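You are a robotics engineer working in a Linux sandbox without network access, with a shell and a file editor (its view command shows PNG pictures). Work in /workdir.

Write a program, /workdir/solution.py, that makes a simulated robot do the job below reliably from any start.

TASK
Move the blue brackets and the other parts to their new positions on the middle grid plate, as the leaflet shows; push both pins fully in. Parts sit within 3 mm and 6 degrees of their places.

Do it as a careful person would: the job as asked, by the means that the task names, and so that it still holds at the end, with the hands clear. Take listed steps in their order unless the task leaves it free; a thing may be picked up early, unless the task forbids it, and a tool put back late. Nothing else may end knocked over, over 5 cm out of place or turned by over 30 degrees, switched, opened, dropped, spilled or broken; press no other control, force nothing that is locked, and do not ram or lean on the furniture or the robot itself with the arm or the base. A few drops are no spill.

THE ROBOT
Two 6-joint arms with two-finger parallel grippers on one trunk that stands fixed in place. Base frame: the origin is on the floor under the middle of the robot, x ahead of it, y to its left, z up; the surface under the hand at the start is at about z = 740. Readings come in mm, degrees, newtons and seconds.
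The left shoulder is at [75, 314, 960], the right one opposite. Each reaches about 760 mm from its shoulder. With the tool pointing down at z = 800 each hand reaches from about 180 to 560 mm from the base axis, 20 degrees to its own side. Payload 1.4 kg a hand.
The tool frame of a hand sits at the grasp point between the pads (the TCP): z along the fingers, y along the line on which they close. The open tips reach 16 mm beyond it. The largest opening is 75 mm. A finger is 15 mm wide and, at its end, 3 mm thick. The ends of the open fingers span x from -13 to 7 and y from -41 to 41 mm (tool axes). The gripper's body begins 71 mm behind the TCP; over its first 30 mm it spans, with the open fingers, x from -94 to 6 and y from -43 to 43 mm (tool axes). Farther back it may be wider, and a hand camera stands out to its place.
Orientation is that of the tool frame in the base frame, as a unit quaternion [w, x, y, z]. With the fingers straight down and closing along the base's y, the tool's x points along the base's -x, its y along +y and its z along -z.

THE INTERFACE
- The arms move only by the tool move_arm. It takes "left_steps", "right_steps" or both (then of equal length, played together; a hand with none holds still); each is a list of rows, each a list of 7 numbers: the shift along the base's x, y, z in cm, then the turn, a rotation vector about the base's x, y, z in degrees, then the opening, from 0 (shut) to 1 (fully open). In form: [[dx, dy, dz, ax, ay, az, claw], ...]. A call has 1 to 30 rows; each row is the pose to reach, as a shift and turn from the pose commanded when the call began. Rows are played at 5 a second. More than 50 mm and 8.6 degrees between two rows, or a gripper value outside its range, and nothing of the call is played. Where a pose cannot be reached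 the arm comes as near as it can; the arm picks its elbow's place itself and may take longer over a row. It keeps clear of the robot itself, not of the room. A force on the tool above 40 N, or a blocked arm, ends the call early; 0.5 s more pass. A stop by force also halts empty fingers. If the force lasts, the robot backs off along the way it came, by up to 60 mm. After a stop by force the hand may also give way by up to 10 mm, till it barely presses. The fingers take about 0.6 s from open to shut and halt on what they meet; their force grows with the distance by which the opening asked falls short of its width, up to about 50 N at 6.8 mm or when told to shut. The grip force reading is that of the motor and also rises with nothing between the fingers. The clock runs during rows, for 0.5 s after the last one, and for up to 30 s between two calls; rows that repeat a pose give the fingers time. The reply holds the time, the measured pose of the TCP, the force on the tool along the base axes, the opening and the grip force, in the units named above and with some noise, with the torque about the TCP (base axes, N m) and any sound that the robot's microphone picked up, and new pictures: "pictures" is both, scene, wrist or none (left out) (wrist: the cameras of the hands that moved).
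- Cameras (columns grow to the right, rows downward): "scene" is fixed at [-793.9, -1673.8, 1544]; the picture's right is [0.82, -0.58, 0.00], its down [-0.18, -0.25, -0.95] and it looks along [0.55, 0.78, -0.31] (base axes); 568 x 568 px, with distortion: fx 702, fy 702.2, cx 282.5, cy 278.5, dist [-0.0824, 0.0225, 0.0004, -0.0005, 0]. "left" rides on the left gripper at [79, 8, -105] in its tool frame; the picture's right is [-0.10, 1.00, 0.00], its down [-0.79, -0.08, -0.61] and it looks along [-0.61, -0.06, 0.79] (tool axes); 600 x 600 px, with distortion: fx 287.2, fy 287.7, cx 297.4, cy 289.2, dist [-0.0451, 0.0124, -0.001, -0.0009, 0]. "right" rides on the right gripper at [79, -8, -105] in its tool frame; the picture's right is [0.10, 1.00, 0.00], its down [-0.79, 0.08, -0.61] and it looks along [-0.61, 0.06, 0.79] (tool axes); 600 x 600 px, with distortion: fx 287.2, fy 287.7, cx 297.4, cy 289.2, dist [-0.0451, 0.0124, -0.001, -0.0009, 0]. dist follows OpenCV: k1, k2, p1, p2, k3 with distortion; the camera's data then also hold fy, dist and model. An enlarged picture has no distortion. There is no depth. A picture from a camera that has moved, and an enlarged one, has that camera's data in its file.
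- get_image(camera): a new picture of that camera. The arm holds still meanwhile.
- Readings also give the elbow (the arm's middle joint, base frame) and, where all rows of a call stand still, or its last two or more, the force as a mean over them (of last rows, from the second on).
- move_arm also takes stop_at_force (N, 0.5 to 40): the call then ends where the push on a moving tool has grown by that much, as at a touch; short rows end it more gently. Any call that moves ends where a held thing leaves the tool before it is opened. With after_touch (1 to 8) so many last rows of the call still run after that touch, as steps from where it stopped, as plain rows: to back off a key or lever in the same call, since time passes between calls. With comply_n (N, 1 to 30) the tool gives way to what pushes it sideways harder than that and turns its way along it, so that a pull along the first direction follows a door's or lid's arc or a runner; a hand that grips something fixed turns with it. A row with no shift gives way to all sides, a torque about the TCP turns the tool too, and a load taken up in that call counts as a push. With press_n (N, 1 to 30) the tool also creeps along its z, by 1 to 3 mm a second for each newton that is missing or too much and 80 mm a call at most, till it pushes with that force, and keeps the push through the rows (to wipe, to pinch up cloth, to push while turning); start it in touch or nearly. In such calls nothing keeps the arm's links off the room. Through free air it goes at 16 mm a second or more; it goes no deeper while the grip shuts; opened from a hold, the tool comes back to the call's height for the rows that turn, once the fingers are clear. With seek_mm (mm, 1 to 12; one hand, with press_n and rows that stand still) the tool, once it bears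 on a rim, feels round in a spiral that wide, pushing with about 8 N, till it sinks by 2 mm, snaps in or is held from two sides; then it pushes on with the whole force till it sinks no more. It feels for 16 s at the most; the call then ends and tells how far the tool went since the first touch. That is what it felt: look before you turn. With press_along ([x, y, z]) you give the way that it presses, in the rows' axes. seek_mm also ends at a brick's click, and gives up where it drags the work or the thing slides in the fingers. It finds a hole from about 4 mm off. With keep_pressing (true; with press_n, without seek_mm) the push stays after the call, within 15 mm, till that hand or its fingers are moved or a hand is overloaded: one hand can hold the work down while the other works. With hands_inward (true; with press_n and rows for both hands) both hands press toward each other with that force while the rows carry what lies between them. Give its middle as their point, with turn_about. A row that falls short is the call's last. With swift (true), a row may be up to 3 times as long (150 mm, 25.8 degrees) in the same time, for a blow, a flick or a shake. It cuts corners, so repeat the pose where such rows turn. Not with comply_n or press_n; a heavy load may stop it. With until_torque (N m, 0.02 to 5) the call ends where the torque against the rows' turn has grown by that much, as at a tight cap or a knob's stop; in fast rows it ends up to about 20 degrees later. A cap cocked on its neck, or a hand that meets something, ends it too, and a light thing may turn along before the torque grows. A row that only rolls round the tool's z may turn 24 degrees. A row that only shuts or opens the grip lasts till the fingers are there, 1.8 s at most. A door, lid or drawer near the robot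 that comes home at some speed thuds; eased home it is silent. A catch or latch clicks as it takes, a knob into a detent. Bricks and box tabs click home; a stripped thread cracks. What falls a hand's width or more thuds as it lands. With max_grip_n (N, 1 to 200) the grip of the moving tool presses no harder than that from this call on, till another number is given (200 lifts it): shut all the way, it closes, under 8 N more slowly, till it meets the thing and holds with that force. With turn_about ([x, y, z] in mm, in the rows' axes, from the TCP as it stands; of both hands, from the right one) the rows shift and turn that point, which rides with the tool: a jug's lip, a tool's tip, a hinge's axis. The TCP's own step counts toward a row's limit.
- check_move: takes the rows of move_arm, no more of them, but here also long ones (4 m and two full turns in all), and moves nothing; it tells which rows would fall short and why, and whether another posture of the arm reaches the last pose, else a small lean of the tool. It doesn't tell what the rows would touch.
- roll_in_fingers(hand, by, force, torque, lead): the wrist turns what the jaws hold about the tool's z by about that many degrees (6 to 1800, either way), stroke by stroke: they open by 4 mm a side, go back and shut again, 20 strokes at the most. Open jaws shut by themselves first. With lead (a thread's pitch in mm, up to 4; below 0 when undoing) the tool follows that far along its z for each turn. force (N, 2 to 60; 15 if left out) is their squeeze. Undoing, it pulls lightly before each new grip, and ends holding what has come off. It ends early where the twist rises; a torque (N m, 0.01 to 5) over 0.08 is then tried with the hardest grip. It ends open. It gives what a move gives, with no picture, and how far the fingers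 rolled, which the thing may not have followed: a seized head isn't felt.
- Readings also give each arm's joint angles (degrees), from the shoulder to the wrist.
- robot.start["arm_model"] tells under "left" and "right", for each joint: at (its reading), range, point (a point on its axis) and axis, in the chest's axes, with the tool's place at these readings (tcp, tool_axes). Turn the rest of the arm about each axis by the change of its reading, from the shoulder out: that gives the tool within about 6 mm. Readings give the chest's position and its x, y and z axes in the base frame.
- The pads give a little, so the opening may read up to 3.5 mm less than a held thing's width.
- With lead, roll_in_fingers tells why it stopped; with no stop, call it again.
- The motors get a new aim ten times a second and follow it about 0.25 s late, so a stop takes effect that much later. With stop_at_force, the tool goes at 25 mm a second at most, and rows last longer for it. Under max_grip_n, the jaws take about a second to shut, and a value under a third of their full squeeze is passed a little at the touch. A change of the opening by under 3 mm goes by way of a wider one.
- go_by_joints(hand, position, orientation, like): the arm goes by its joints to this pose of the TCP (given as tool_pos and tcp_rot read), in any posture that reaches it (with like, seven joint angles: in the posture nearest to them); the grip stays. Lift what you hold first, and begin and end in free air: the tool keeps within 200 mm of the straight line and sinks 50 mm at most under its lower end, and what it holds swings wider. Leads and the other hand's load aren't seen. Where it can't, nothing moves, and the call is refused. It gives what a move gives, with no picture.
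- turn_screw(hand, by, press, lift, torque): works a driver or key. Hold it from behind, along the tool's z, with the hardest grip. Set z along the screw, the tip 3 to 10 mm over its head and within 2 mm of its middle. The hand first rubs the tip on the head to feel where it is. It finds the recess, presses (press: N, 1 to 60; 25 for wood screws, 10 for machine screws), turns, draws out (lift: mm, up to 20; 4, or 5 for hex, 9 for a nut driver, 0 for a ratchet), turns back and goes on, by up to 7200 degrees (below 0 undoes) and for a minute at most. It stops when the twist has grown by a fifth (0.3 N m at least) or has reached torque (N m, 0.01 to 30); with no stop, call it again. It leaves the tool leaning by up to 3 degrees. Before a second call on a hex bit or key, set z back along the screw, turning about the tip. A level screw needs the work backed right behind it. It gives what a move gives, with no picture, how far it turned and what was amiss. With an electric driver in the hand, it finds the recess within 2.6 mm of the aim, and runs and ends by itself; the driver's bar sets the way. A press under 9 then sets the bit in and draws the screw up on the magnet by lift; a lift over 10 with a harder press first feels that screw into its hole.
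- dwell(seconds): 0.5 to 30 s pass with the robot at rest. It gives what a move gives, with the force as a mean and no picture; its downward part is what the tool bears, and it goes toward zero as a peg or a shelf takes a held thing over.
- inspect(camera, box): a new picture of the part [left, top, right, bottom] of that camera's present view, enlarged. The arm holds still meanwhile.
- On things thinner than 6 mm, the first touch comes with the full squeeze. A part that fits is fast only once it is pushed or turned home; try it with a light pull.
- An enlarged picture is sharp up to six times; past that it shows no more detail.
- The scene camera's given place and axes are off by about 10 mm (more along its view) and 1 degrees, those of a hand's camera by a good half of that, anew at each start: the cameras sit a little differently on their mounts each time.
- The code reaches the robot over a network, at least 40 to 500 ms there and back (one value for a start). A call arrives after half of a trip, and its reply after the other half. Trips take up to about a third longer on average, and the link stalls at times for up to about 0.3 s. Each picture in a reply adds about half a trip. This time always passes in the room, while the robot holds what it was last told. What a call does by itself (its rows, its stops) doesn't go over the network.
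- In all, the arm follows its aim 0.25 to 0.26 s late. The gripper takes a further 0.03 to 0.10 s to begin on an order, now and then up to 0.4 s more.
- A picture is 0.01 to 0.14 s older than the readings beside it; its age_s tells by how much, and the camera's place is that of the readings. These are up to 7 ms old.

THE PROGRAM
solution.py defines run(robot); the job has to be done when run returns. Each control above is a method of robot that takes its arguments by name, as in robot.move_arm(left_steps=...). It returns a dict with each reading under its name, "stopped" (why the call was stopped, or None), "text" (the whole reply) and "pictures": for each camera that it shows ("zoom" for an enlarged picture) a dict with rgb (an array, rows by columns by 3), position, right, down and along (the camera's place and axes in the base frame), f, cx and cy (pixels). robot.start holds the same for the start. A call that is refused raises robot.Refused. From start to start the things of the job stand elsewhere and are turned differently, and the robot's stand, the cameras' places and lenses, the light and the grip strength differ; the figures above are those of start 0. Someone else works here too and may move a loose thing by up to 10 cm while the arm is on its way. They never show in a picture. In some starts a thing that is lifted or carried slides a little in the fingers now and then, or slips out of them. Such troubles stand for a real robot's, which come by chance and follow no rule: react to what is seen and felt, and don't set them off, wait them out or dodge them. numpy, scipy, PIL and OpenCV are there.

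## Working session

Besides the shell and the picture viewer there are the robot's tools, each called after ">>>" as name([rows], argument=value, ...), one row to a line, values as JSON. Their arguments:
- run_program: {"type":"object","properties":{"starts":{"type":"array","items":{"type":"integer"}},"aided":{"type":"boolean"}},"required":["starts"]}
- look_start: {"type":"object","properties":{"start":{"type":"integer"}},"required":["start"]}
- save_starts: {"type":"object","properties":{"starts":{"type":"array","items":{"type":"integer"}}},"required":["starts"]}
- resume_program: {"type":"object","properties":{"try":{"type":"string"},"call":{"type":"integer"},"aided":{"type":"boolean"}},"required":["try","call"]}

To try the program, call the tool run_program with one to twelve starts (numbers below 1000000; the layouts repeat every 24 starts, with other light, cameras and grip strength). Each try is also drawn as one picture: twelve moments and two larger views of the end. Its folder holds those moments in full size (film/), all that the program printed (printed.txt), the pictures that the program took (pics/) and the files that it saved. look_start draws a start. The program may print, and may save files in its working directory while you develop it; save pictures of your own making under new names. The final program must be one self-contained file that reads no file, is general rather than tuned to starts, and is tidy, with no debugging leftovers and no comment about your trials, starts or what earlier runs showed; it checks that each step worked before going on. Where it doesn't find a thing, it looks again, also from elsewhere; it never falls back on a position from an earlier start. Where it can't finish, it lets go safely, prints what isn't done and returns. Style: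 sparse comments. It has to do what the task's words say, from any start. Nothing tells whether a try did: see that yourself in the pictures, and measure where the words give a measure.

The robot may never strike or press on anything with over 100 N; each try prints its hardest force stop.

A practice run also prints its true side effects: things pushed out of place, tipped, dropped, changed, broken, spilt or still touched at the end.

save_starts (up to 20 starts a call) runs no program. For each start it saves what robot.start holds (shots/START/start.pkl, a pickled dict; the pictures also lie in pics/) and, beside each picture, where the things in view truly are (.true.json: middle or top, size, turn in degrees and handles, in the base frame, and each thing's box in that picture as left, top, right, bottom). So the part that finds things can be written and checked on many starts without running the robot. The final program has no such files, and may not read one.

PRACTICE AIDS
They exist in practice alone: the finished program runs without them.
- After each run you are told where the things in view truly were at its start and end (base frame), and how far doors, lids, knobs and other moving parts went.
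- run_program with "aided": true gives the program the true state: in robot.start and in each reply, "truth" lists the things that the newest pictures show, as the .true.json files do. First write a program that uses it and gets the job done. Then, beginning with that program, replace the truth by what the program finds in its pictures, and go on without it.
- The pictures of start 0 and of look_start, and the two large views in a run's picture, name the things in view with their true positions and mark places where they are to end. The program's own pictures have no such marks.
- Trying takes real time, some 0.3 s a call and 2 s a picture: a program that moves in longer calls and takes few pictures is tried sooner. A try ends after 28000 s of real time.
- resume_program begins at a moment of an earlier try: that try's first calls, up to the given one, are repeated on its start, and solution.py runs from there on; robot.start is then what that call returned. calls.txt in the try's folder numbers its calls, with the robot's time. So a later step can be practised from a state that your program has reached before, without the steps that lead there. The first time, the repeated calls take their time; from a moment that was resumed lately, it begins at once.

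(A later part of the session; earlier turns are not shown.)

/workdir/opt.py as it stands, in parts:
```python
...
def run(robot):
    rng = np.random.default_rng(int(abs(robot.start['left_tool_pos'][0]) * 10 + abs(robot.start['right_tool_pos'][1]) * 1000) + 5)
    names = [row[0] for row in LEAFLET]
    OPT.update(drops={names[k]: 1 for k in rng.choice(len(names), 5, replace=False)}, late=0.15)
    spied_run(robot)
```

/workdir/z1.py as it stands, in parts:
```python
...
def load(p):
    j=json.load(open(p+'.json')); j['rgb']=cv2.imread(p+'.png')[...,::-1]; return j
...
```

```bash
cd /workdir; python3 - <<'E'
import glob,cv2,numpy as np,pickle
np.set_printoptions(precision=1,suppress=True)
def show(run,a,b,h):
    C=pickle.load(open(f'/workdir/runs/{run}/calls.pkl','rb'))
    for i in range(a,b):
        n,kw,r,p=C[i]; rows=kw.get(h+'_steps')
        if rows: print(i+1,len(rows),np.array(rows[-1]),r[h+'_tool_pos'],r[h+'_contact_force'],r[h+'_gripper_width'],str(r.get('stopped'))[:40],np.round(r[h+'_joint angles']), [ (t['centre'],t['yaw']) for t in r.get('truth') or [] if t['name']=='pin cradle'][:1] if run.endswith('46') else '')
show('030_start46',146,162,'left'); print(); show('030_start31',235,239,'left'); print(); show('030_start33',338,344,'left')
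ims=[]
for r,k in (('46',55),('46',56),('46',57),('46',59),('31',85),('33',110)):
    i=cv2.imread(f'/workdir/runs/030_start{r}/s{k:03d}.jpg')
    if k!=56: i=i[330:730,250:650]
    ims.append(cv2.resize(i,(400,400),interpolation=cv2.INTER_AREA))
cv2.imwrite('/workdir/o.png',np.vstack([np.hstack(ims[:3]),np.hstack(ims[3:])]))
E
```

```text
147 23 [-7.2 -3.   8.4 12.  10.  89.3  1. ] [475.3, 48.5, 930.0] [3.4, -1.4, 0.1] 75.2 None [ 34.  36.   0.  68.  53. 104.  29.] []
149 22 [ -7.7  38.8 -13.9   6.3 -15.1  22.1   0.5] [398.5, 437.4, 794.3] [0.3, -1.0, 0.6] 34.2 None [-20.  17.   0. 143. -23.  94.  -2.] [([427.0, 479.0, 751.0], -69.0)]
150 4 [-0.1  0.2 -1.8  0.6 -0.6  0.   0.5] [398.0, 438.8, 776.3] [-0.1, -0.4, 2.5] 34.2 None [-20.  22.   0. 145. -30.  95.  -2.] [([427.0, 479.0, 751.0], -69.0)]
151 4 [ 0.   0.  -1.1 -0.  -0.  -0.1  0.5] [397.7, 438.9, 766.0] [-1.1, -1.4, 1.9] 34.2 None [-20.  24.   0. 145. -32.  95.  -2.] [([427.0, 479.0, 751.0], -69.0)]
152 5 [0. 0. 0. 0. 0. 0. 0.] [398.1, 439.6, 765.8] [0.3, -1.5, 1.4] 0.1 None [-20.  24.   0. 145. -33.  94.  -2.] [([429.0, 480.0, 751.0], -66.0)]
153 3 [0.  0.  0.  0.  0.  0.  0.5] [398.1, 439.5, 765.9] [0.1, -0.7, 0.3] 33.9 None [-20.  24.   0. 145. -33.  94.  -2.] [([429.0, 480.0, 751.0], -66.0)]
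154 11 [-0.  -0.4  6.  -0.  -0.  -0.   0.5] [398.2, 434.9, 824.0] [0.0, 0.5, -2.7] 33.9 None [-19.  10.   0. 143. -16.  95.  -2.] [([429.0, 480.0, 751.0], -66.0)]
155 11 [  0.5   0.6   8.3  -9.8  32.6 -21.    1. ] [404.0, 440.9, 908.2] [-2.1, -1.7, -1.2] 74.8 None [-21.  23.   0.  92.  55.  87. -22.] [([429.0, 480.0, 751.0], -66.0)]
157 24 [  5.7  -5.   -1.4  15.1 -13.4  98.7   1. ] [461.8, 391.5, 894.2] [-2.6, 0.0, 0.1] 74.8 None [ -8.  33.   0.  80.  67. 117.  91.] [([429.0, 480.0, 751.0], -66.0)]
159 30 [  -8.3   10.5   -0.2  -14.7    5.9 -144.3    1. ] [377.3, 497.6, 891.0] [-0.2, -2.0, -1.1] 74.8 None [-34.  30.   0.  86.  68.  71. -79.] [([429.0, 480.0, 751.0], -66.0)]
160 9 [  0.9   1.1   0.1  -1.3  -9.9 -15.    1. ] [386.3, 508.1, 892.7] [0.5, 0.4, -0.7] 74.8 None [-37.  30.   0.  86.  68.  65. -99.] [([429.0, 480.0, 751.0], -66.0)]
162 30 [  2.3  -8.1  -8.2  -1.3 -26.7 110.2   0.5] [408.4, 427.0, 807.8] [2.2, 0.5, -1.4] 34.3 None [-10.  17.   0. 140. -17. 119.  29.] [([429.0, 480.0, 751.0], -66.0)]

236 15 [  3.6   2.3 -10.9 -23.1   9.6  50.4   0.9] [566.4, 197.4, 782.1] [-6.0, 0.7, 0.3] 65.8 None [  7.  70.   0.  40.  72.  90. 100.] 
237 4 [ 0.1 -0.1 -1.8 -0.  -0.3 -0.3  0.9] [566.2, 195.8, 772.8] [2.6, 2.2, 12.6] 65.8 None [ 6. 70.  0. 42. 71. 89. 99.] 
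238 4 [ 0.1  0.  -1.4  0.5 -0.3 -0.2  0.9] [564.9, 195.4, 770.0] [-0.8, 4.9, 25.5] 66.0 None [ 6. 70.  0. 42. 70. 89. 99.] 
239 11 [ 0.   0.   6.   0.   0.  -0.   0.9] [568.3, 195.5, 807.6] [6.0, -0.5, -1.0] 65.9 None [  7.  69.   0.  36.  77.  90. 100.] 

339 30 [  -2.4    1.7   -7.   -40.7  -34.4 -144.1    0.5] [360.6, -13.3, 816.3] [3.0, 0.3, -0.8] 33.4 None [ 36.  52.   0.  70.  62.  52. -62.] 
340 14 [  1.   -2.1  -3.1 -17.  -11.2 -23.6   0.5] [369.8, -33.5, 785.9] [0.4, 0.4, 0.1] 33.4 None [ 37.  56.   0.  70.  61.  47. -94.] 
341 4 [ 0.5  0.7 -1.8 -1.1 -1.6  1.6  0.5] [373.9, -27.6, 765.8] [2.4, -0.5, -1.3] 33.4 None [ 36.  56.   0.  75.  53.  47. -93.] 
342 4 [ 0.2  0.1 -1.  -0.1 -0.5  0.8  0.5] [377.8, -27.5, 758.6] [1.0, -0.2, 0.6] 33.4 None [ 36.  56.   0.  76.  51.  47. -93.] 
343 12 [-0.   0.   6.   0.   0.  -0.   0.5] [377.4, -26.7, 814.6] [0.3, -0.2, -1.5] 33.4 None [ 36.  50.   0.  74.  59.  47. -93.] 
344 30 [ -6.3  -2.7   5.3  16.    7.6 120.7   1. ] [312.7, -53.3, 868.7] [0.6, -0.7, -0.7] 75.0 None [ 58.  28.   0.  96.  36. 111.  49.] 
```

View /workdir/o.png

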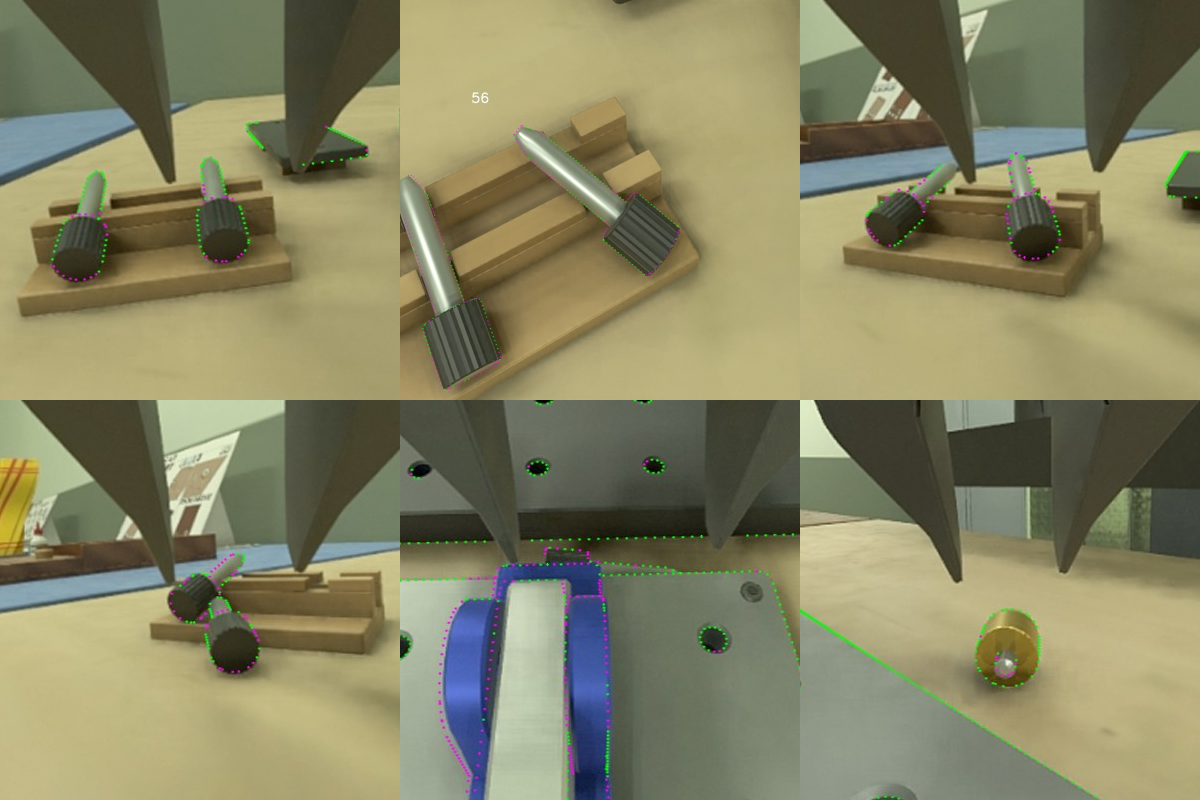

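```bash
cd /workdir && ls && wc -l src/*.py && cat build.py && cat opt0.py opt.py opt1.py
```

```text
build.py
devlib.py
devtail.py
dims.py
dl.py
drops1.pkl
drops2.pkl
ed.py
exp1.py
exp2.py
final_v6.py.txt
fing.py
fix.pkl
kin.py
lab.py
lag.py
lag_13_left.npy
lag_13_right.npy
lag_14_left.npy
lag_14_right.npy
lg.sh
loc.pkl
mkpre.py
mm.py
mont.py
o.png
o1.txt
o2.jpg
o2.png
o2.txt
opt.py
opt0.py
opt1.py
pics
pre.py
runs
shots
snap
solution.py
src
src_v1
src_v2
src_v3
src_v4
src_v5
src_v6
src_v7
start0
t1.py
t10.py
t11.py
t12.py
t13.py
t14.py
t15.py
t16.py
t17.py
t18.py
t19.py
t2.py
t20.py
t21.py
t3.py
t4.py
t5.py
t6.py
t7.py
t8.py
t9.py
v1.py
v2.py
v3.py
v4.py
v5.py
v6.py
v7.py
v8.py
views.pkl
vis0.py
w1.py
w2.py
w2b.py
w3.py
w4.py
w5.py
w6.py
w7.py
x1.py
x2.py
x3.py
y1.py
y2.py
y3.py
y4.py
y5.py
z1.py
z2.py
   78 src/a_head.py
  117 src/b_shapes.py
   61 src/c_view.py
  139 src/d_fit.py
   56 src/e_models.py
  175 src/f_arm.py
  162 src/g_hand.py
  256 src/h_plan.py
  161 src/i_find.py
  349 src/j_bench.py
  196 src/k_hands.py
  171 src/m_job.py
 1921 total
import glob,sys,re
src=''.join(open(f).read() for f in sorted(glob.glob('/workdir/src/[a-z]_*.py')))
if len(sys.argv)>1:
    out=src+open('/workdir/devtail.py').read()+open(sys.argv[1]).read()
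else:
    out=''.join(l for l in src.splitlines(True) if not l.rstrip().endswith('#dev')).rstrip()+'\n'
open('/workdir/solution.py','w').write(out)
compile(out,'solution.py','exec');print(len(out.splitlines()),'lines')


spied_run = run
def run(robot):
    rng = np.random.default_rng(int(abs(robot.start['left_tool_pos'][0]) * 10 + abs(robot.start['right_tool_pos'][1]) * 1000) + 5)
    names = [row[0] for row in LEAFLET]
    OPT.update(drops={names[k]: 1 for k in rng.choice(len(names), 5, replace=False)}, late=0.15)
    spied_run(robot)

def preload(path):
    plain_survey = Job.survey
    plain_find = Job.find
    def survey(self):
        views = plain_survey(self)
        d = pickle.loads(path)
        M = self.plates[0].T @ inv(d['plates'][0])
        K = {p.name: p for p in self.kit}
        for n, (T, se) in d['parts'].items():
            K[n].put(M @ T, se); self.parts.append(K[n])
        self.rests = {k: Thing('cradle', cradle_model(), M @ T, 1.) for k, T in d['rests'].items()}
        K[d['part']].put(M @ d['T'])
        self.lose(K[d['part']])
        return views
    def find(self, part, views=()):
        if not (views and part in self.parts): plain_find(self, part, () if views else views)
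    Job.survey, Job.find = survey, find
spied_run = run
def run(robot):
    robot.start.setdefault('pictures', {})
    for h in ('left', 'right'):
        robot.start['pictures'][h] = robot.get_image(camera=h)['pictures'][h]
    spied_run(robot)
preload(b'\x80\x04\x95\x85\n\x00\x00\x00\x00\x00\x00}\x94(\x8c\x03tag\x94\x8c\x05study\x94\x8c\x04part\x94\x8c\nsecond pin\x94\x8c\x01T\x94\x8c\x16numpy._core.multiarray\x94\x8c\x0c_reconstruct\x94\x93\x94\x8c\x05numpy\x94\x8c\x07ndarray\x94\x93\x94K\x00\x85\x94C\x01b\x94\x87\x94R\x94(K\x01K\x04K\x04\x86\x94h\t\x8c\x05dtype\x94\x93\x94\x8c\x02f8\x94\x89\x88\x87\x94R\x94(K\x03\x8c\x01<\x94NNNJ\xff\xff\xff\xffJ\xff\xff\xff\xffK\x00t\x94b\x89C\x80[zS\x82\xef\xfe\xef?M\x81?1\xbb\x81\x90\xbf\x00\x00\x00\x00\x00\x00\x00\x00\xf1c\xf5\xb6\xa0|\x80@M\x81?1\xbb\x81\x90?[zS\x82\xef\xfe\xef?\x00\x00\x00\x00\x00\x00\x00\x00/\x80#\x10\x0e\xeda@\x00\x00\x00\x00\x00\x00\x00\x00\x00\x00\x00\x00\x00\x00\x00\x00\x00\x00\x00\x00\x00\x00\xf0?\x00\x00\x00\x00\x00\x10\x89@\x00\x00\x00\x00\x00\x00\x00\x00\x00\x00\x00\x00\x00\x00\x00\x00\x00\x00\x00\x00\x00\x00\x00\x00\x00\x00\x00\x00\x00\x00\xf0?\x94t\x94b\x8c\x04last\x94h\x0f\x8c\x05views\x94]\x94\x8c\x06plates\x94]\x94(h\x08h\x0bK\x00\x85\x94h\r\x87\x94R\x94(K\x01K\x04K\x04\x86\x94h\x15\x89C\x80[zS\x82\xef\xfe\xef?M\x81?1\xbb\x81\x90\xbf\x00\x00\x00\x00\x00\x00\x00\x00\xfew\x8d\xfe\x881\x80@M\x81?1\xbb\x81\x90?[zS\x82\xef\xfe\xef?\x00\x00\x00\x00\x00\x00\x00\x00<\xda\x87\xa3/\x9fE@\x00\x00\x00\x00\x00\x00\x00\x00\x00\x00\x00\x00\x00\x00\x00\x00\x00\x00\x00\x00\x00\x00\xf0?\x00\x00\x00\x00\x00\xc0\x87@\x00\x00\x00\x00\x00\x00\x00\x00\x00\x00\x00\x00\x00\x00\x00\x00\x00\x00\x00\x00\x00\x00\x00\x00\x00\x00\x00\x00\x00\x00\xf0?\x94t\x94bh\x08h\x0bK\x00\x85\x94h\r\x87\x94R\x94(K\x01K\x04K\x04\x86\x94h\x15\x89C\x80K\xff\xea\xbe\xfc\xfe\xef?\xf4aO\xff\xd2\x19\x90\xbf\x00\x00\x00\x00\x00\x00\x00\x00/\nF\xba\xe3\x92\x81@\xf5aO\xff\xd2\x19\x90?J\xff\xea\xbe\xfc\xfe\xef?\x00\x00\x00\x00\x00\x00\x00\x00\x9e\x9e\x96\xa3\xf8pj\xc0\x00\x00\x00\x00\x00\x00\x00\x00\x00\x00\x00\x00\x00\x00\x00\x00\x00\x00\x00\x00\x00\x00\xf0?\x00\x00\x00\x00\x00\xc0\x87@\x00\x00\x00\x00\x00\x00\x00\x00\x00\x00\x00\x00\x00\x00\x00\x00\x00\x00\x00\x00\x00\x00\x00\x00\x00\x00\x00\x00\x00\x00\xf0?\x94t\x94bh\x08h\x0bK\x00\x85\x94h\r\x87\x94R\x94(K\x01K\x04K\x04\x86\x94h\x15\x89C\x80\x7fYC\xed\xfa\xfe\xef?\xb9\x9d\xd9\xf7A(\x90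\xbf\x00\x00\x00\x00\x00\x00\x00\x00I\xc1J\x85\x8eP\x81@\xbb\x9d\xd9\xf7A(\x90?\x80YC\xed\xfa\xfe\xef?\x00\x00\x00\x00\x00\x00\x00\x00\xf3]\xd2\x00\x15\xb1r@\x00\x00\x00\x00\x00\x00\x00\x00\x00\x00\x00\x00\x00\x00\x00\x00\x00\x00\x00\x00\x00\x00\xf0?\x00\x00\x00\x00\x00\xc0\x87@\x00\x00\x00\x00\x00\x00\x00\x00\x00\x00\x00\x00\x00\x00\x00\x00\x00\x00\x00\x00\x00\x00\x00\x00\x00\x00\x00\x00\x00\x00\xf0?\x94t\x94be\x8c\x05truth\x94N\x8c\x05parts\x94}\x94(\x8c\x0esecond bracket\x94h\x08h\x0bK\x00\x85\x94h\r\x87\x94R\x94(K\x01K\x04K\x04\x86\x94h\x15\x89C\x80\x7fYC\xed\xfa\xfe\xef?\xb9\x9d\xd9\xf7A(\x90\xbf\x00\x00\x00\x00\x00\x00\x00\x00&\xba\x1b\x0c2\xda\x82@\xbb\x9d\xd9\xf7A(\x90?\x80YC\xed\xfa\xfe\xef?\x00\x00\x00\x00\x00\x00\x00\x00\xb4\x93\x87\xf5\x9a\xddu@\x00\x00\x00\x00\x00\x00\x00\x00\x00\x00\x00\x00\x00\x00\x00\x00\x00\x00\x00\x00\x00\x00\xf0?\x00\x00\x00\x00\x00\xc0\x87@\x00\x00\x00\x00\x00\x00\x00\x00\x00\x00\x00\x00\x00\x00\x00\x00\x00\x00\x00\x00\x00\x00\x00\x00\x00\x00\x00\x00\x00\x00\xf0?\x94t\x94bh\x06\x8c\x06scalar\x94\x93\x94h\x12\x8c\x02b1\x94\x89\x88\x87\x94R\x94(K\x03\x8c\x01|\x94NNNJ\xff\xff\xff\xffJ\xff\xff\xff\xffK\x00t\x94bC\x01\x01\x94\x86\x94R\x94\x86\x94\x8c\x0cfirst pillar\x94h\x08h\x0bK\x00\x85\x94h\r\x87\x94R\x94(K\x01K\x04K\x04\x86\x94h\x15\x89C\x80K\xff\xea\xbe\xfc\xfe\xef?\xf4aO\xff\xd2\x19\x90\xbf\x00\x00\x00\x00\x00\x00\x00\x00\xfd\x1dl\x9b\x81\x82~@\xf5aO\xff\xd2\x19\x90?J\xff\xea\xbe\xfc\xfe\xef?\x00\x00\x00\x00\x00\x00\x00\x00Ds\xb3CAkp\xc0\x00\x00\x00\x00\x00\x00\x00\x00\x00\x00\x00\x00\x00\x00\x00\x00\x00\x00\x00\x00\x00\x00\xf0?\x00\x00\x00\x00\x00\xc0\x87@\x00\x00\x00\x00\x00\x00\x00\x00\x00\x00\x00\x00\x00\x00\x00\x00\x00\x00\x00\x00\x00\x00\x00\x00\x00\x00\x00\x00\x00\x00\xf0?\x94t\x94bhD\x86\x94\x8c\rsecond pillar\x94h\x08h\x0bK\x00\x85\x94h\r\x87\x94R\x94(K\x01K\x04K\x04\x86\x94h\x15\x89C\x80K\xff\xea\xbe\xfc\xfe\xef?\xf4aO\xff\xd2\x19\x90\xbf\x00\x00\x00\x00\x00\x00\x00\x00v\x88\x08%4\xd1\x80@\xf5aO\xff\xd2\x19\x90?J\xff\xea\xbe\xfc\xfe\xef?\x00\x00\x00\x00\x00\x00\x00\x00@\xfd\xdb\x16\xad^p\xc0\x00\x00\x00\x00\x00\x00\x00\x00\x00\x00\x00\x00\x00\x00\x00\x00\x00\x00\x00\x00\x00\x00\xf0?\x00\x00\x00\x00\x00\xc0\x87@\x00\x00\x00\x00\x00\x00\x00\x00\x00\x00\x00\x00\x00\x00\x00\x00\x00\x00\x00\x00\x00\x00\x00\x00\x00\x00\x00\x00\x00\x00\xf0?\x94t\x94bhD\x86\x94\x8c\x05strip\x94h\x08h\x0bK\x00\x85\x94h\r\x87\x94R\x94(K\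x01K\x04K\x04\x86\x94h\x15\x89C\x80\xefif\xb2\xf0\n\xed?\xceGMn\x1a\xdf\xda\xbf\xc1D\xac\x1f\x94P<\xbf!\xb9za\xd5:\x82@\xf5\xde1\x8a\x0c\xdf\xda\xbf\xfe\xe1S\xd0\xd6\n\xed\xbfs\x9d\x9d\xcc\x95\xa1t\xbf\x1a\xef\x9f\xe9\\a~@\xdfG\x959\x9a9\\?\xc7\xdd\xfa\x16\xb4ws?W\xcf\x823\xe5\xff\xef\xbf\xcb\xf4\xf1#\xfb\xae\x87@\x00\x00\x00\x00\x00\x00\x00\x00\x00\x00\x00\x00\x00\x00\x00\x00\x00\x00\x00\x00\x00\x00\x00\x00\x00\x00\x00\x00\x00\x00\xf0?\x94t\x94bh<h?C\x01\x00\x94\x86\x94R\x94\x86\x94\x8c\x0cyellow riser\x94h\x08h\x0bK\x00\x85\x94h\r\x87\x94R\x94(K\x01K\x04K\x04\x86\x94h\x15\x89C\x80;\x81?1\xbb\x81\x90\xbf[zS\x82\xef\xfe\xef\xbf\x00\x00\x00\x00\x00\x00\x00\x00\x89>\x9b\x04\xf5\xff\x80@[zS\x82\xef\xfe\xef?;\x81?1\xbb\x81\x90\xbf\x00\x00\x00\x00\x00\x00\x00\x008\xb7{\x8a0c\x19\xc0\x00\x00\x00\x00\x00\x00\x00\x00\x00\x00\x00\x00\x00\x00\x00\x00\x00\x00\x00\x00\x00\x00\xf0?\x00\x00\x00\x00\x00\xc0\x87@\x00\x00\x00\x00\x00\x00\x00\x00\x00\x00\x00\x00\x00\x00\x00\x00\x00\x00\x00\x00\x00\x00\x00\x00\x00\x00\x00\x00\x00\x00\xf0?\x94t\x94bhD\x86\x94\x8c\tred riser\x94h\x08h\x0bK\x00\x85\x94h\r\x87\x94R\x94(K\x01K\x04K\x04\x86\x94h\x15\x89C\x80;\x81?1\xbb\x81\x90\xbf[zS\x82\xef\xfe\xef\xbf\x00\x00\x00\x00\x00\x00\x00\x00\x1e\x88=\xfd\x9c\xec\x80@[zS\x82\xef\xfe\xef?;\x81?1\xbb\x81\x90\xbf\x00\x00\x00\x00\x00\x00\x00\x00\xf8\x0b\t\xd2F\xf4a@\x00\x00\x00\x00\x00\x00\x00\x00\x00\x00\x00\x00\x00\x00\x00\x00\x00\x00\x00\x00\x00\x00\xf0?\x00\x00\x00\x00\x00\xc0\x87@\x00\x00\x00\x00\x00\x00\x00\x00\x00\x00\x00\x00\x00\x00\x00\x00\x00\x00\x00\x00\x00\x00\x00\x00\x00\x00\x00\x00\x00\x00\xf0?\x94t\x94bhD\x86\x94\x8c\rthird bracket\x94h\x08h\x0bK\x00\x85\x94h\r\x87\x94R\x94(K\x01K\x04K\x04\x86\x94h\x15\x89C\x80;\x81?1\xbb\x81\x90\xbf[zS\x82\xef\xfe\xef\xbf\x00\x00\x00\x00\x00\x00\x00\x00\x89>\x9b\x04\xf5\xff\x80@[zS\x82\xef\xfe\xef?;\x81?1\xbb\x81\x90\xbf\x00\x00\x00\x00\x00\x00\x00\x008\xb7{\x8a0c\x19\xc0\x00\x00\x00\x00\x00\x00\x00\x00\x00\x00\x00\x00\x00\x00\x00\x00\x00\x00\x00\x00\x00\x00\xf0?\x00\x00\x00\x00\x00`\x88@\x00\x00\x00\x00\x00\x00\x00\x00\x00\x00\x00\x00\x00\x00\x00\x00\x00\x00\x00\x00\x00\x00\x00\x00\x00\x00\x00\x00\x00\x00\xf0?\x94t\x94bhD\x86\x94\x8c\rfirst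 bracket\x94h\x08h\x0bK\x00\x85\x94h\r\x87\x94R\x94(K\x01K\x04K\x04\x86\x94h\x15\x89C\x80;\x81?1\xbb\x81\x90\xbf[zS\x82\xef\xfe\xef\xbf\x00\x00\x00\x00\x00\x00\x00\x00\x1e\x88=\xfd\x9c\xec\x80@[zS\x82\xef\xfe\xef?;\x81?1\xbb\x81\x90\xbf\x00\x00\x00\x00\x00\x00\x00\x00\xf8\x0b\t\xd2F\xf4a@\x00\x00\x00\x00\x00\x00\x00\x00\x00\x00\x00\x00\x00\x00\x00\x00\x00\x00\x00\x00\x00\x00\xf0?\x00\x00\x00\x00\x00`\x88@\x00\x00\x00\x00\x00\x00\x00\x00\x00\x00\x00\x00\x00\x00\x00\x00\x00\x00\x00\x00\x00\x00\x00\x00\x00\x00\x00\x00\x00\x00\xf0?\x94t\x94bhD\x86\x94\x8c\x04link\x94h\x08h\x0bK\x00\x85\x94h\r\x87\x94R\x94(K\x01K\x04K\x04\x86\x94h\x15\x89C\x80;\x81?1\xbb\x81\x90\xbf[zS\x82\xef\xfe\xef\xbf\x00\x00\x00\x00\x00\x00\x00\x00Sc\xec\x00I\xf6\x80@[zS\x82\xef\xfe\xef?;\x81?1\xbb\x81\x90\xbf\x00\x00\x00\x00\x00\x00\x00\x00>.\xb5M-)Q@\x00\x00\x00\x00\x00\x00\x00\x00\x00\x00\x00\x00\x00\x00\x00\x00\x00\x00\x00\x00\x00\x00\xf0?\x00\x00\x00\x00\x00\xa8\x88@\x00\x00\x00\x00\x00\x00\x00\x00\x00\x00\x00\x00\x00\x00\x00\x00\x00\x00\x00\x00\x00\x00\x00\x00\x00\x00\x00\x00\x00\x00\xf0?\x94t\x94bhD\x86\x94\x8c\tfirst pin\x94h\x08h\x0bK\x00\x85\x94h\r\x87\x94R\x94(K\x01K\x04K\x04\x86\x94h\x15\x89C\x80[zS\x82\xef\xfe\xef?M\x81?1\xbb\x81\x90\xbf\x00\x00\x00\x00\x00\x00\x00\x00]\x1aS\xbe\xf8\x8f\x80@M\x81?1\xbb\x81\x90?[zS\x82\xef\xfe\xef?\x00\x00\x00\x00\x00\x00\x00\x00H0-\xc7HJ\x1a\xc0\x00\x00\x00\x00\x00\x00\x00\x00\x00\x00\x00\x00\x00\x00\x00\x00\x00\x00\x00\x00\x00\x00\xf0?\x00\x00\x00\x00\x00\x10\x89@\x00\x00\x00\x00\x00\x00\x00\x00\x00\x00\x00\x00\x00\x00\x00\x00\x00\x00\x00\x00\x00\x00\x00\x00\x00\x00\x00\x00\x00\x00\xf0?\x94t\x94bhD\x86\x94u\x8c\x05rests\x94}\x94u.')
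```

```bash
cd /workdir && cat src/a_head.py src/f_arm.py src/g_hand.py
```

```text
"""Rebuilds the test fixture on the middle grid plate, guided by the hand cameras.

Poses are 4x4 matrices in mm. The hole grids fix where a camera truly is; parts are
found by fitting their outlines to the edges in its picture.
"""
import itertools
from collections import namedtuple
from functools import cached_property, lru_cache

import cv2
import numpy as np
from scipy.spatial import ConvexHull
from scipy.spatial.transform import Rotation

PITCH = 50.0
TABLE, PLATE_TOP = 740.0, 760.0
EYE = 23.1
WIDEST = 75.0
ROUNDS, ATTEMPTS = 4, 6
WORKSPACE = (200, -620), (800, 620)
PARKING, HANDOVER = 3.0, 6.0
LEAST_BEND = 25.0
EASE = 3.0
SURE = 0.82
MOST_LAG = np.array([8, 8, 12, 3, 3, 3])
JOINTS = [0, 1, 3, 4, 5, 6]
MEETING = np.array([400.0, 0, 880])
PAD = np.array([-1.5, 0, 10])
UP = np.array([0.0, 0.0, 1.0])


# ---------------------------------------------------------------- poses

def pose(p=(0, 0, 0), turn=(0, 0, 0)):
    T = np.eye(4)
    T[:3, :3] = cv2.Rodrigues(np.radians(np.array(turn, float)))[0]
    T[:3, 3] = p
    return T


def inv(T):
    out = np.eye(4)
    out[:3, :3] = T[:3, :3].T
    out[:3, 3] = -T[:3, :3].T @ T[:3, 3]
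    return out


def apply(T, P):
    return np.asarray(P, float) @ T[:3, :3].T + T[:3, 3]


def nudge(T, d):
    """Shifts by d[:3] and turns by d[3:] degrees about the pose's origin, in base axes."""
    out = pose(T[:3, 3] + d[:3], d[3:] if len(d) > 3 else (0, 0, 0))
    out[:3, :3] = out[:3, :3] @ T[:3, :3]
    return out


def gap(A, B):
    """The nudge that takes B to A."""
    turn = Rotation.from_matrix(A[:3, :3] @ B[:3, :3].T).as_rotvec(degrees=True)
    return np.r_[A[:3, 3] - B[:3, 3], turn]


def norm(v):
    return np.linalg.norm(v, axis=-1)


def unit(v):
    return v / np.maximum(norm(v), 1e-9)[..., None]


def spread(sigmas, T=None):
    """Covariance of a pose from its sigmas along T's axes, or along the base's."""
    A = np.kron(np.eye(2), np.eye(3) if T is None else T[:3, :3])
    return A @ np.diag(np.square(np.array(sigmas, float))) @ A.T


# ---------------------------------------------------------------- the arms

class Chain:
    """Kinematics of one arm: a turret, three pitch joints and a two-axis wrist."""

    def __init__(self, start, hand):
        model = start["arm_model"][hand]
        chest = pose(start["chest position"])
        chest[:3, :3] = Rotation.from_matrix(np.array(start["chest axes"]).T).as_matrix()
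        self.at, self.range = np.array(model["at"])[JOINTS], np.array(model["range"])[JOINTS]
        self.points = P = apply(chest, np.array(model["point"])[JOINTS])
        self.axes = unit(np.array(model["axis"])[JOINTS] @ chest[:3, :3].T)
        tool = pose(model["tcp"])
        tool[:3, :3] = Rotation.from_matrix(np.array(model["tool_axes"]).T).as_matrix()
        self.tool = chest @ tool
        wrist = P[5] + self.axes[5] * ((P[4] - P[5]) @ self.axes[5])
        self.wrist = apply(inv(self.tool), wrist)
        self.shoulder = np.array([norm(P[1, :2] - P[0, :2]), P[1, 2]])
        self.links = norm(np.diff([P[1], P[2], P[3], wrist], axis=0))
        out = unit(P[1] - P[0]) * (1, 1, 0)
        side = np.cross(UP, out)
        self.sense = np.sign((self.axes * [UP, side, side, side, out, self.tool[:3, 2]]).sum(1))
        self.zero = np.zeros(6)
        self.zero = self.at - self.solve(self.tool)

    def forward(self, q):
        """The tool's pose, and the joints' points and axes."""
        T, points, axes = np.eye(4), [], []
        for point, axis, angle in zip(self.points, self.axes, q - self.at):
            points.append(apply(T, point))
            axes.append(T[:3, :3] @ axis)
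            T = T @ pose(point, axis * angle) @ pose(-point)
        return T @ self.tool, np.array(points), np.array(axes)

    def solve(self, T, bend=0.0):
        """Joint angles with the elbow up; the tool is drawn in till the elbow has that bend."""
        wrist, x, z = apply(T, self.wrist), T[:3, 0], T[:3, 2]
        dx, dy = wrist[:2] - self.points[0, :2]
        out = np.array([dx, dy, 0]) / np.hypot(dx, dy)
        side = np.array([-out[1], out[0], 0])
        hang = np.arctan2(z @ out, -z[2])
        upper, fore, last = self.links
        r = np.hypot(dx, dy) - last * np.sin(hang) - self.shoulder[0]
        h = wrist[2] + last * np.cos(hang) - self.shoulder[1]
        span = upper ** 2 + fore ** 2 + 2 * upper * fore * np.cos(np.radians(bend))
        r = min(r, np.sqrt(max(span - h * h, 0)))
        elbow = np.arccos(np.clip((r * r + h * h - upper ** 2 - fore ** 2) / (2 * upper * fore), -1, 1))
        pitch = np.arctan2(r, h) - np.arctan2(fore * np.sin(elbow), upper + fore * np.cos(elbow))
        axis = out * np.cos(hang) + UP * np.sin(hang)
        return self.zero + self.sense * np.degrees([
            np.arctan2(dy, dx), pitch, elbow, np.pi - hang - pitch - elbow,
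            np.arcsin(np.clip(z @ side, -1, 1)), np.arctan2(axis @ T[:3, 1], -axis @ x)])

    def slack(self, q):
        """Degrees to spare before a joint nears its limit or the elbow is nearly straight."""
        to_limit = np.minimum(q - self.range[:, 0], self.range[:, 1] - q).min()
        return min(to_limit - 4, (q[2] - self.zero[2] - LEAST_BEND) / 2)

    def within(self, q, margin):
        return np.clip(q, self.range[:, 0] + margin, self.range[:, 1] - margin)


class Arm:
    """One arm, with a Kalman filter on how its true pose differs from its readings.

    The state holds joint offsets, sag under gravity, shifts of the base and of the tool,
    and a passing error per joint. Backlash is followed from the way each joint last turned.
    """
    SIGMA = np.r_[2, 1.5, 1.5, 2, 2, 2, [0.8] * 6, 11, 11, 5, 1.5, 1.5, 1.5, 0.4, 0.4, 0.4]
    PASSING = np.array([0.08, 0.08, 0.12, 0.25, 0.2, 0.15])
    BACKLASH = np.array([0.115, 0.04, 0, 0, 0.04, 0.03])

    def __init__(self, robot, hand):
        self.robot, self.hand, self.chain = robot, hand, Chain(robot.start, hand)
        self.state, self.cov = np.zeros(27), np.diag(np.r_[self.SIGMA, self.PASSING] ** 2)
        self.lash, self.lag, self.q = np.zeros(6), np.zeros(6), self.chain.at
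        self.take(robot.start)
        self.side = 1 if hand == "left" else -1
        self.home = pose((270, 440 * self.side, 980)) @ tool_turn(0, 0)
        self.aim, self.opening = self.read, WIDEST
        self.mount = inv(self.read) @ View(robot.start["pictures"][hand]).read
        self.mount_cov = spread([3, 3, 7, 0.4, 0.4, 0.4], self.mount)
        self.held = self.held_width = self.grip = self.grip_cov = self.white = None

    def take(self, reply):
        self.read = pose(reply[self.hand + "_tool_pos"])
        self.read[:3, :3] = Rotation.from_quat(np.roll(reply[self.hand + "_tcp_rot"], -1)).as_matrix()
        self.width = reply[self.hand + "_gripper_width"]
        self.force = np.array(reply[self.hand + "_contact_force"])  #dev
        q = self.chain.solve(self.read)
        turned, self.q = q - self.q, q
        self.lash = np.clip(self.lash - turned, -self.BACKLASH, self.BACKLASH)
        kept = np.exp(-0.1 - norm(turned) / 25)
        fade = np.r_[np.ones(21), np.full(6, kept)]
        self.state *= fade
        self.cov = self.cov * np.outer(fade, fade) + np.diag(np.r_[np.zeros(21), self.PASSING ** 2 * (1 - kept ** 2)])

    def effect(self, q):
        """How the state shifts and turns the tool at these joint angles."""
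        T, points, axes = self.chain.forward(q)
        J = np.vstack([np.radians(np.cross(axes, T[:3, 3] - points)).T, axes.T])
        lever = (axes * np.cross(UP, apply(T, (-40, 0, -90)) - points)).sum(1) / 400
        return np.hstack([J, J * lever, np.eye(6)[:, :3], np.kron(np.eye(2), T[:3, :3]), J])

    def error(self, q, lash=0.0):
        H = self.effect(q)
        return H @ self.state + H[:, :6] @ (lash + np.zeros(6))

    @property
    def T(self):
        return nudge(self.read, self.error(self.q, self.lash))

    @property
    def doubt(self):
        H = self.effect(self.q)
        return H @ self.cov @ H.T

    def learn(self, true, cov):
        """Takes in a tool pose that was fitted with self.doubt as its prior."""
        H, doubt = self.effect(self.q), self.doubt
        gain = self.cov @ H.T @ np.linalg.inv(doubt)
        for _ in range(2):
            self.state += gain @ gap(true, self.T)
        self.cov -= gain @ (doubt - cov) @ gain.T

    def reading_for(self, T, rounds=2):
        read = T
        for _ in range(rounds):
            read = nudge(T, -self.error(self.chain.solve(read, LEAST_BEND / 2)))
        return read

    def play(self, aims, opening=None, picture=False, **options):
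        """Plays commanded poses as rows; returns the reply of the last call."""
        self.opening = self.opening if opening is None else float(np.clip(opening, 0, WIDEST))
        for first in range(0, len(aims), 30):
            part = aims[first:first + 30]
            rows = [[*map(float, gap(aim, self.aim) * (0.1, 0.1, 0.1, 1, 1, 1)), self.opening / WIDEST] for aim in part]
            shown = "wrist" if picture and first + 30 >= len(aims) else "none"
            reply = self.robot.move_arm(**{self.hand + "_steps": rows}, pictures=shown, **options)
            self.take(reply)
            self.aim = part[-1]
            if reply["stopped"] or "out of reach" in reply["text"]:
                self.aim = self.read
                break
        return reply

    def line(self, goal, step=8.0):
        d = gap(goal, self.aim)
        n = int(np.ceil(max(norm(d[:3]) / step, norm(d[3:]) / 4, 1)))
        return [nudge(self.aim, d * k / n) for k in range(1, n + 1)]

    def shift(self, d, step=8.0, **options):
        goal = nudge(self.aim, np.array(d, float))
        goal = self.chain.forward(self.chain.within(self.chain.solve(goal, LEAST_BEND - 7), 1))[0]
        return self.play(self.line(goal, step) + [goal], **options)

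    def correct(self, T, pressing=(0, 0, 0), **options):
        """Moves the true tool to T, allowing for its mean lag, except for what comes of pressing that way."""
        lag, way = gap(self.aim, self.read), np.r_[pressing, 0, 0, 0]
        self.lag = np.clip(self.lag + 0.5 * (lag - self.lag - way * (way @ (lag - self.lag))), -MOST_LAG, MOST_LAG)
        return self.shift(gap(T, self.T) + self.lag - lag, **options)

    def unbend(self):
        """Goes by the joints to a higher pose well within their limits."""
        q = self.chain.within(self.chain.solve(nudge(self.read, 70 * UP), LEAST_BEND + 10), 12)
        T = self.chain.forward(q)[0]
        turn = np.roll(Rotation.from_matrix(T[:3, :3]).as_quat(), 1)
        self.take(self.robot.go_by_joints(hand=self.hand, position=T[:3, 3].tolist(), orientation=turn.tolist(),
                                          like=np.insert(q, 2, 0).tolist()))
        self.aim = T

    def snap(self):
        return View(self.robot.get_image(camera=self.hand)["pictures"][self.hand])


# ---------------------------------------------------------------- the gripper (tool axes)

FINGER = np.array([(16, -8.2, 3.2), (-8.3, -29, 7.4), (-34, -53, 18.1), (-47, -77, 25), (-56, -97, 30)])
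FINGER_FRONT = 5.0
CAMERA_BOX = (73, 99), (-21, 21), (-134, -106)
WRIST_BOX = (-75, -13), (-30, 30), (-230, -130)


def tool_turn(yaw, lean, tilt=0.0):
    """The tool pointing down, leaning toward yaw with its camera behind."""
    return pose(turn=(0, 0, yaw)) @ pose(turn=(tilt, 0, 0)) @ pose(turn=(0, 180 - lean, 0))


def finger_section(z, width, side):
    back, thick = (np.interp(-z, -FINGER[:, 0], FINGER[:, k]) for k in (1, 2))
    return back, side * width / 2, side * (width / 2 + thick)


def finger_edges(width):
    return [Wire(np.array([(5, 18.1, -34), (5, 7.4, -8.3), (5, 3.2, 16), (5, -0.5, 16), (-8.1, 0, 16), (-43.6, 0, -34)])
                 * (1, side, 1) + (0, side * width / 2, 0)) for side in (-1, 1)]


@lru_cache(None)
def hand_model(width, whole=False):
    """The fingers and the body that the hand's camera sees; if whole, the camera and the wrist too."""
    def section(z, side):
        back, inner, outer = finger_section(z, width, side)
        return box((back, FINGER_FRONT), (inner, outer), [z])

    pieces = [np.vstack([section(a, side), section(b, side)]) for side in (-1, 1) for a, b in ((16, -8.3), (-8.3, -56))]
    pieces.append(box((-97, 9), (-max(46, width / 2 + 33), max(46, width / 2 + 33)), (-130, -51)))
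    if whole:
        pieces += [box(*CAMERA_BOX), box((9, 73), (-21, 21), (-150, -115)), box(*WRIST_BOX)]
    return [Solid(points, drawn=False) for points in pieces]


@lru_cache(None)
def hand_points(width):
    """Points on the fingers, the body and the camera, for clearance checks."""
    points = [box(np.linspace(-97, 7, 7), np.linspace(-1, 1, 7) * max(44, width / 2 + 31), (-55, -87)),
              *(box(*(np.linspace(*ends, 3) for ends in size)) for size in (CAMERA_BOX, WRIST_BOX))]
    for z, side in itertools.product((16, 11, 5, -2, -9, -17, -25, -34, -47), (-1, 1)):
        back, inner, outer = finger_section(z, width, side)
        points.append(box(np.linspace(back, FINGER_FRONT, int((FINGER_FRONT - back) / 9) + 2), (inner, outer), [z]))
    return np.vstack(points)


# ---------------------------------------------------------------- grasps

Grasp = namedtuple("Grasp", "cost width opening taking holding")
Grasp.__doc__ = "The tool's pose on a part as it takes it, and once the part lies flat on the pads."
FLIPS = [(0, 0, 0), (0, 0, 180), (180, 0, 0), (0, 180, 0)]
ACROSS = {"x": pose(turn=(0, 0, 90)), "y": pose(), "z": pose(turn=(90, 0, 0))}


class Kind:
    """A sort of part: its shape, the grasps that it allows and how it goes into its seat.

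    sides: how low the fingertips go on it, and where its flanks end
    lead, mates: how far it goes into its seat, and the points that meet the seat
    pinches: (axis, width, spots) by which to take it when it lies askew
    shifts, tilts, most_lean: the range of its upright grasps
    turns: the turns after which it looks the same
    tinted: how many of its solids have its colour
    feed: the heights through which it is fed to its seat
    down, play, snug: how far it may be above and beside its seat when let go, and off it afterwards
    flats: (turn, height of its outline) for each way in which it lies on a level surface
    """

    def __init__(self, model, width, sides, lead, mates, pinches, shifts=(0,), tilts=(0,), most_lean=50,
                 turns=FLIPS[:2], tinted=1, feed=(6, -2, -7, -12), down=0.9, play=2.5, snug=2.0, flats=()):
        self.model, self.width, self.sides, self.pinches = model, width, sides, pinches
        self.feed, self.down, self.play, self.snug, self.flats = feed, down, play, snug, flats
        self.lead, self.mates = lead, np.array(mates, float)
        self.grasps = []
        for lean, shift, tilt in itertools.product(range(-35, most_lean + 1, 5), shifts, tilts):
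            cost = ((lean - 8) / 28) ** 2 + ((shift - shifts[0]) / 28) ** 2 + abs(tilt) / 4 + 2 * (tilt != 0)
            self.grasps.append(Grasp(cost, width, min(width + 18, WIDEST),
                                     self.upright(lean, shift, tilt), self.upright(lean, shift, 0)))
        self.grasps.sort(key=lambda grasp: grasp.cost)
        solids = [piece for piece in model if isinstance(piece, Solid)]
        self.corners = np.vstack([solid.points for solid in solids])
        self.body = Solid(np.round(np.vstack([solid.points for solid in solids[:tinted]]))).points
        self.points = np.vstack([np.linspace(a, b, int(norm(b - a) / 9) + 2) for solid in solids
                                 for a, b in solid.ends if norm(b - a) > 2.2])
        self.points = np.unique(np.round(self.points / 2) * 2, axis=0)
        self.centre = (self.corners.min(0) + self.corners.max(0)) / 2
        self.radius = norm(self.corners - self.centre).max()
        self.turns = [pose(self.centre, turn) @ pose(-self.centre) for turn in turns]

    def upright(self, lean, shift, tilt):
        G = tool_turn(0, lean, tilt)
        G[:3, 3] = (shift, 0, 0) - apply(G, PAD)
        G[2, 3] += self.sides[0] - apply(G, box((-8.2, 5), (-self.width / 2, self.width / 2), [16]))[:, 2].min()
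        G[:3, 3] -= G[:3, 1] * (G[:3, 1] @ (G[:3, 3] - (shift, 0, np.mean(self.sides))))
        return G

    def way_out(self, seat):
        return -seat[:3, 0] if self is PIN else UP

    def apart(self, A, B):
        """How far the part's farthest point is from its place in B, taking equal poses as one."""
        return min(norm(apply(A @ turn, self.corners) - apply(B, self.corners)).max() for turn in self.turns)

    def meets(self, G, opening):
        hand, part = Thing("hand", hand_model(opening), G), Thing("part", self.model, inv(G))
        return hand.depth(self.points, 2).min() < -1 or part.depth(hand_points(opening), 2).min() < 1

    def bearing(self, G, width):
        """The lesser of the areas in mm² by which the two pads bear on the part."""
        pads = [box(range(-7, 5, 2), [side * (width / 2 - 1)], range(15, -6, -2)) for side in (-1, 1)]
        return min(4 * (Thing("part", self.model, inv(G)).depth(pad, 1) < 0).sum() for pad in pads)

    @cached_property
    def all_grasps(self):
        grasps = list(self.grasps)
        for axis, width, spots in self.pinches:
            for spot, angle, flip, shallow in itertools.product(spots, range(0, 360, 15), (0, 180), (0, 3)):
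                at = pose(spot) @ ACROSS[axis] @ pose(turn=(0, angle, 0)) @ pose(turn=(0, 0, flip))
                G = at @ pose(-PAD - shallow * UP)
                area = self.bearing(G, width)
                if area < 18 or self.meets(G, width + 3):
                    continue
                base = 1.8 + (60 / area) ** 2 + norm(spot - self.centre) / 30
                for margin, tilts in ((7, (0, 16)), (14, (0, 16)), (26, (31, 45))):
                    opening = min(width + margin, WIDEST)
                    if not self.meets(G, opening):
                        for tilt in np.union1d(tilts, np.negative(tilts)):
                            taking = at @ pose(turn=(tilt, 0, 0)) @ inv(at) @ G
                            if tilt == 0 or self.bearing(taking, width * np.cos(np.radians(tilt))) >= 18:
                                cost = base + 4 * (opening < width + 8) + abs(tilt) / 8 + 5 * (abs(tilt) > 20)
                                grasps.append(Grasp(cost, width, opening, taking, G))
        return sorted(grasps, key=lambda grasp: grasp.cost)


TILTS = (0, -7, 7, -11, 11, -14, 14, -17, 17)
PEGS = [(-25, 0, -10), (25, 0, -10)]
BY_PEG = [("x", 8, [(25, 0, -6)]), ("y", 8, [(25, 0, -6)])]
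RISER = Kind(riser_model(), 28, (5, 20), 10, PEGS,
             [("y", 28, [*box((0, 22), [0], (7, 13)), (33, 0, 10)]),
              ("z", 20, [*box((0, 11), (-6, 6), [10]), *box([0], (-12, 12), [10])]), *BY_PEG], (0, -12, 12), TILTS)
BRACKET = Kind(bracket_model(), 28, (7, 30), 10, PEGS,
               [("y", 28, [(0, 0, 12), (0, 0, 20), (0, 0, 29), (26, 0, 4.5)]), ("z", 9, box([29], (-11, 11), [4.5])),
                ("z", 37, box([0], (-9, 9), [18.5])), ("x", 29, box([0], (-9, 9), [22])),
                ("x", 70, box([0], (-6, 6), [4.5])), ("y", 7, [(0, 10.5, 31)]), *BY_PEG], tinted=3)
PILLAR = Kind(pillar_model(), 20, (3.5, 18), 10, [(0, 0, -10)],
              [("y", 20, box([0], [0], (3, 9, 15))), ("y", 8, [(0, 0, -6)]), ("y", 6, [(0, 0, 24)])],
              turns=[(0, 0, a) for a in range(0, 360, 15)])
LINK = Kind(link_model(), 12, (9, 26), 28, [(-75, 0, 0), (75, 0, 0)],
            [("y", 12, box((0, 40, 70), [0], (9, 17))), ("z", 26, box((0, 25, 45, 70), (-1.5, 1.5), [13]))],
            (0, -12, 12, -24, 24, -34, 34), most_lean=45, turns=FLIPS, feed=(23, 14, 7, 2.5, 2.5, 2.5, 2.5),
            down=4, play=1.6, snug=2.8, flats=[((90, 0, 0), 11.5), ((0, 0, 0), 25.5)])
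STRIP = Kind(strip_model(), 50, (-6, 6), 9, [(-50, 0, 0), (50, 0, 0)],
             [("y", 50, box((0, 25, 48), [0], (3, 6.5))), ("z", 6, [*box((0, 35), (-15, 15), [3]), (52, 0, 3)])],
             (0, -15, 15, -30, 30, -45, 45), turns=FLIPS, flats=[((0, 0, 0), 5.5)])
PIN = Kind(pin_model(), 16, (-5, 5), 38, [(38, 0, 0)],
           [("y", 16, [(-8, 0, 0)]), ("y", 8, box((12, 22), [0], [0]))], (-12.5,),
           turns=[(a, 0, 0) for a in range(0, 360, 10)], tinted=2, feed=(34, 26, 17, 8, 0, -7), down=4, snug=1.5,
           flats=[((0, 7, 0), 7)])
```

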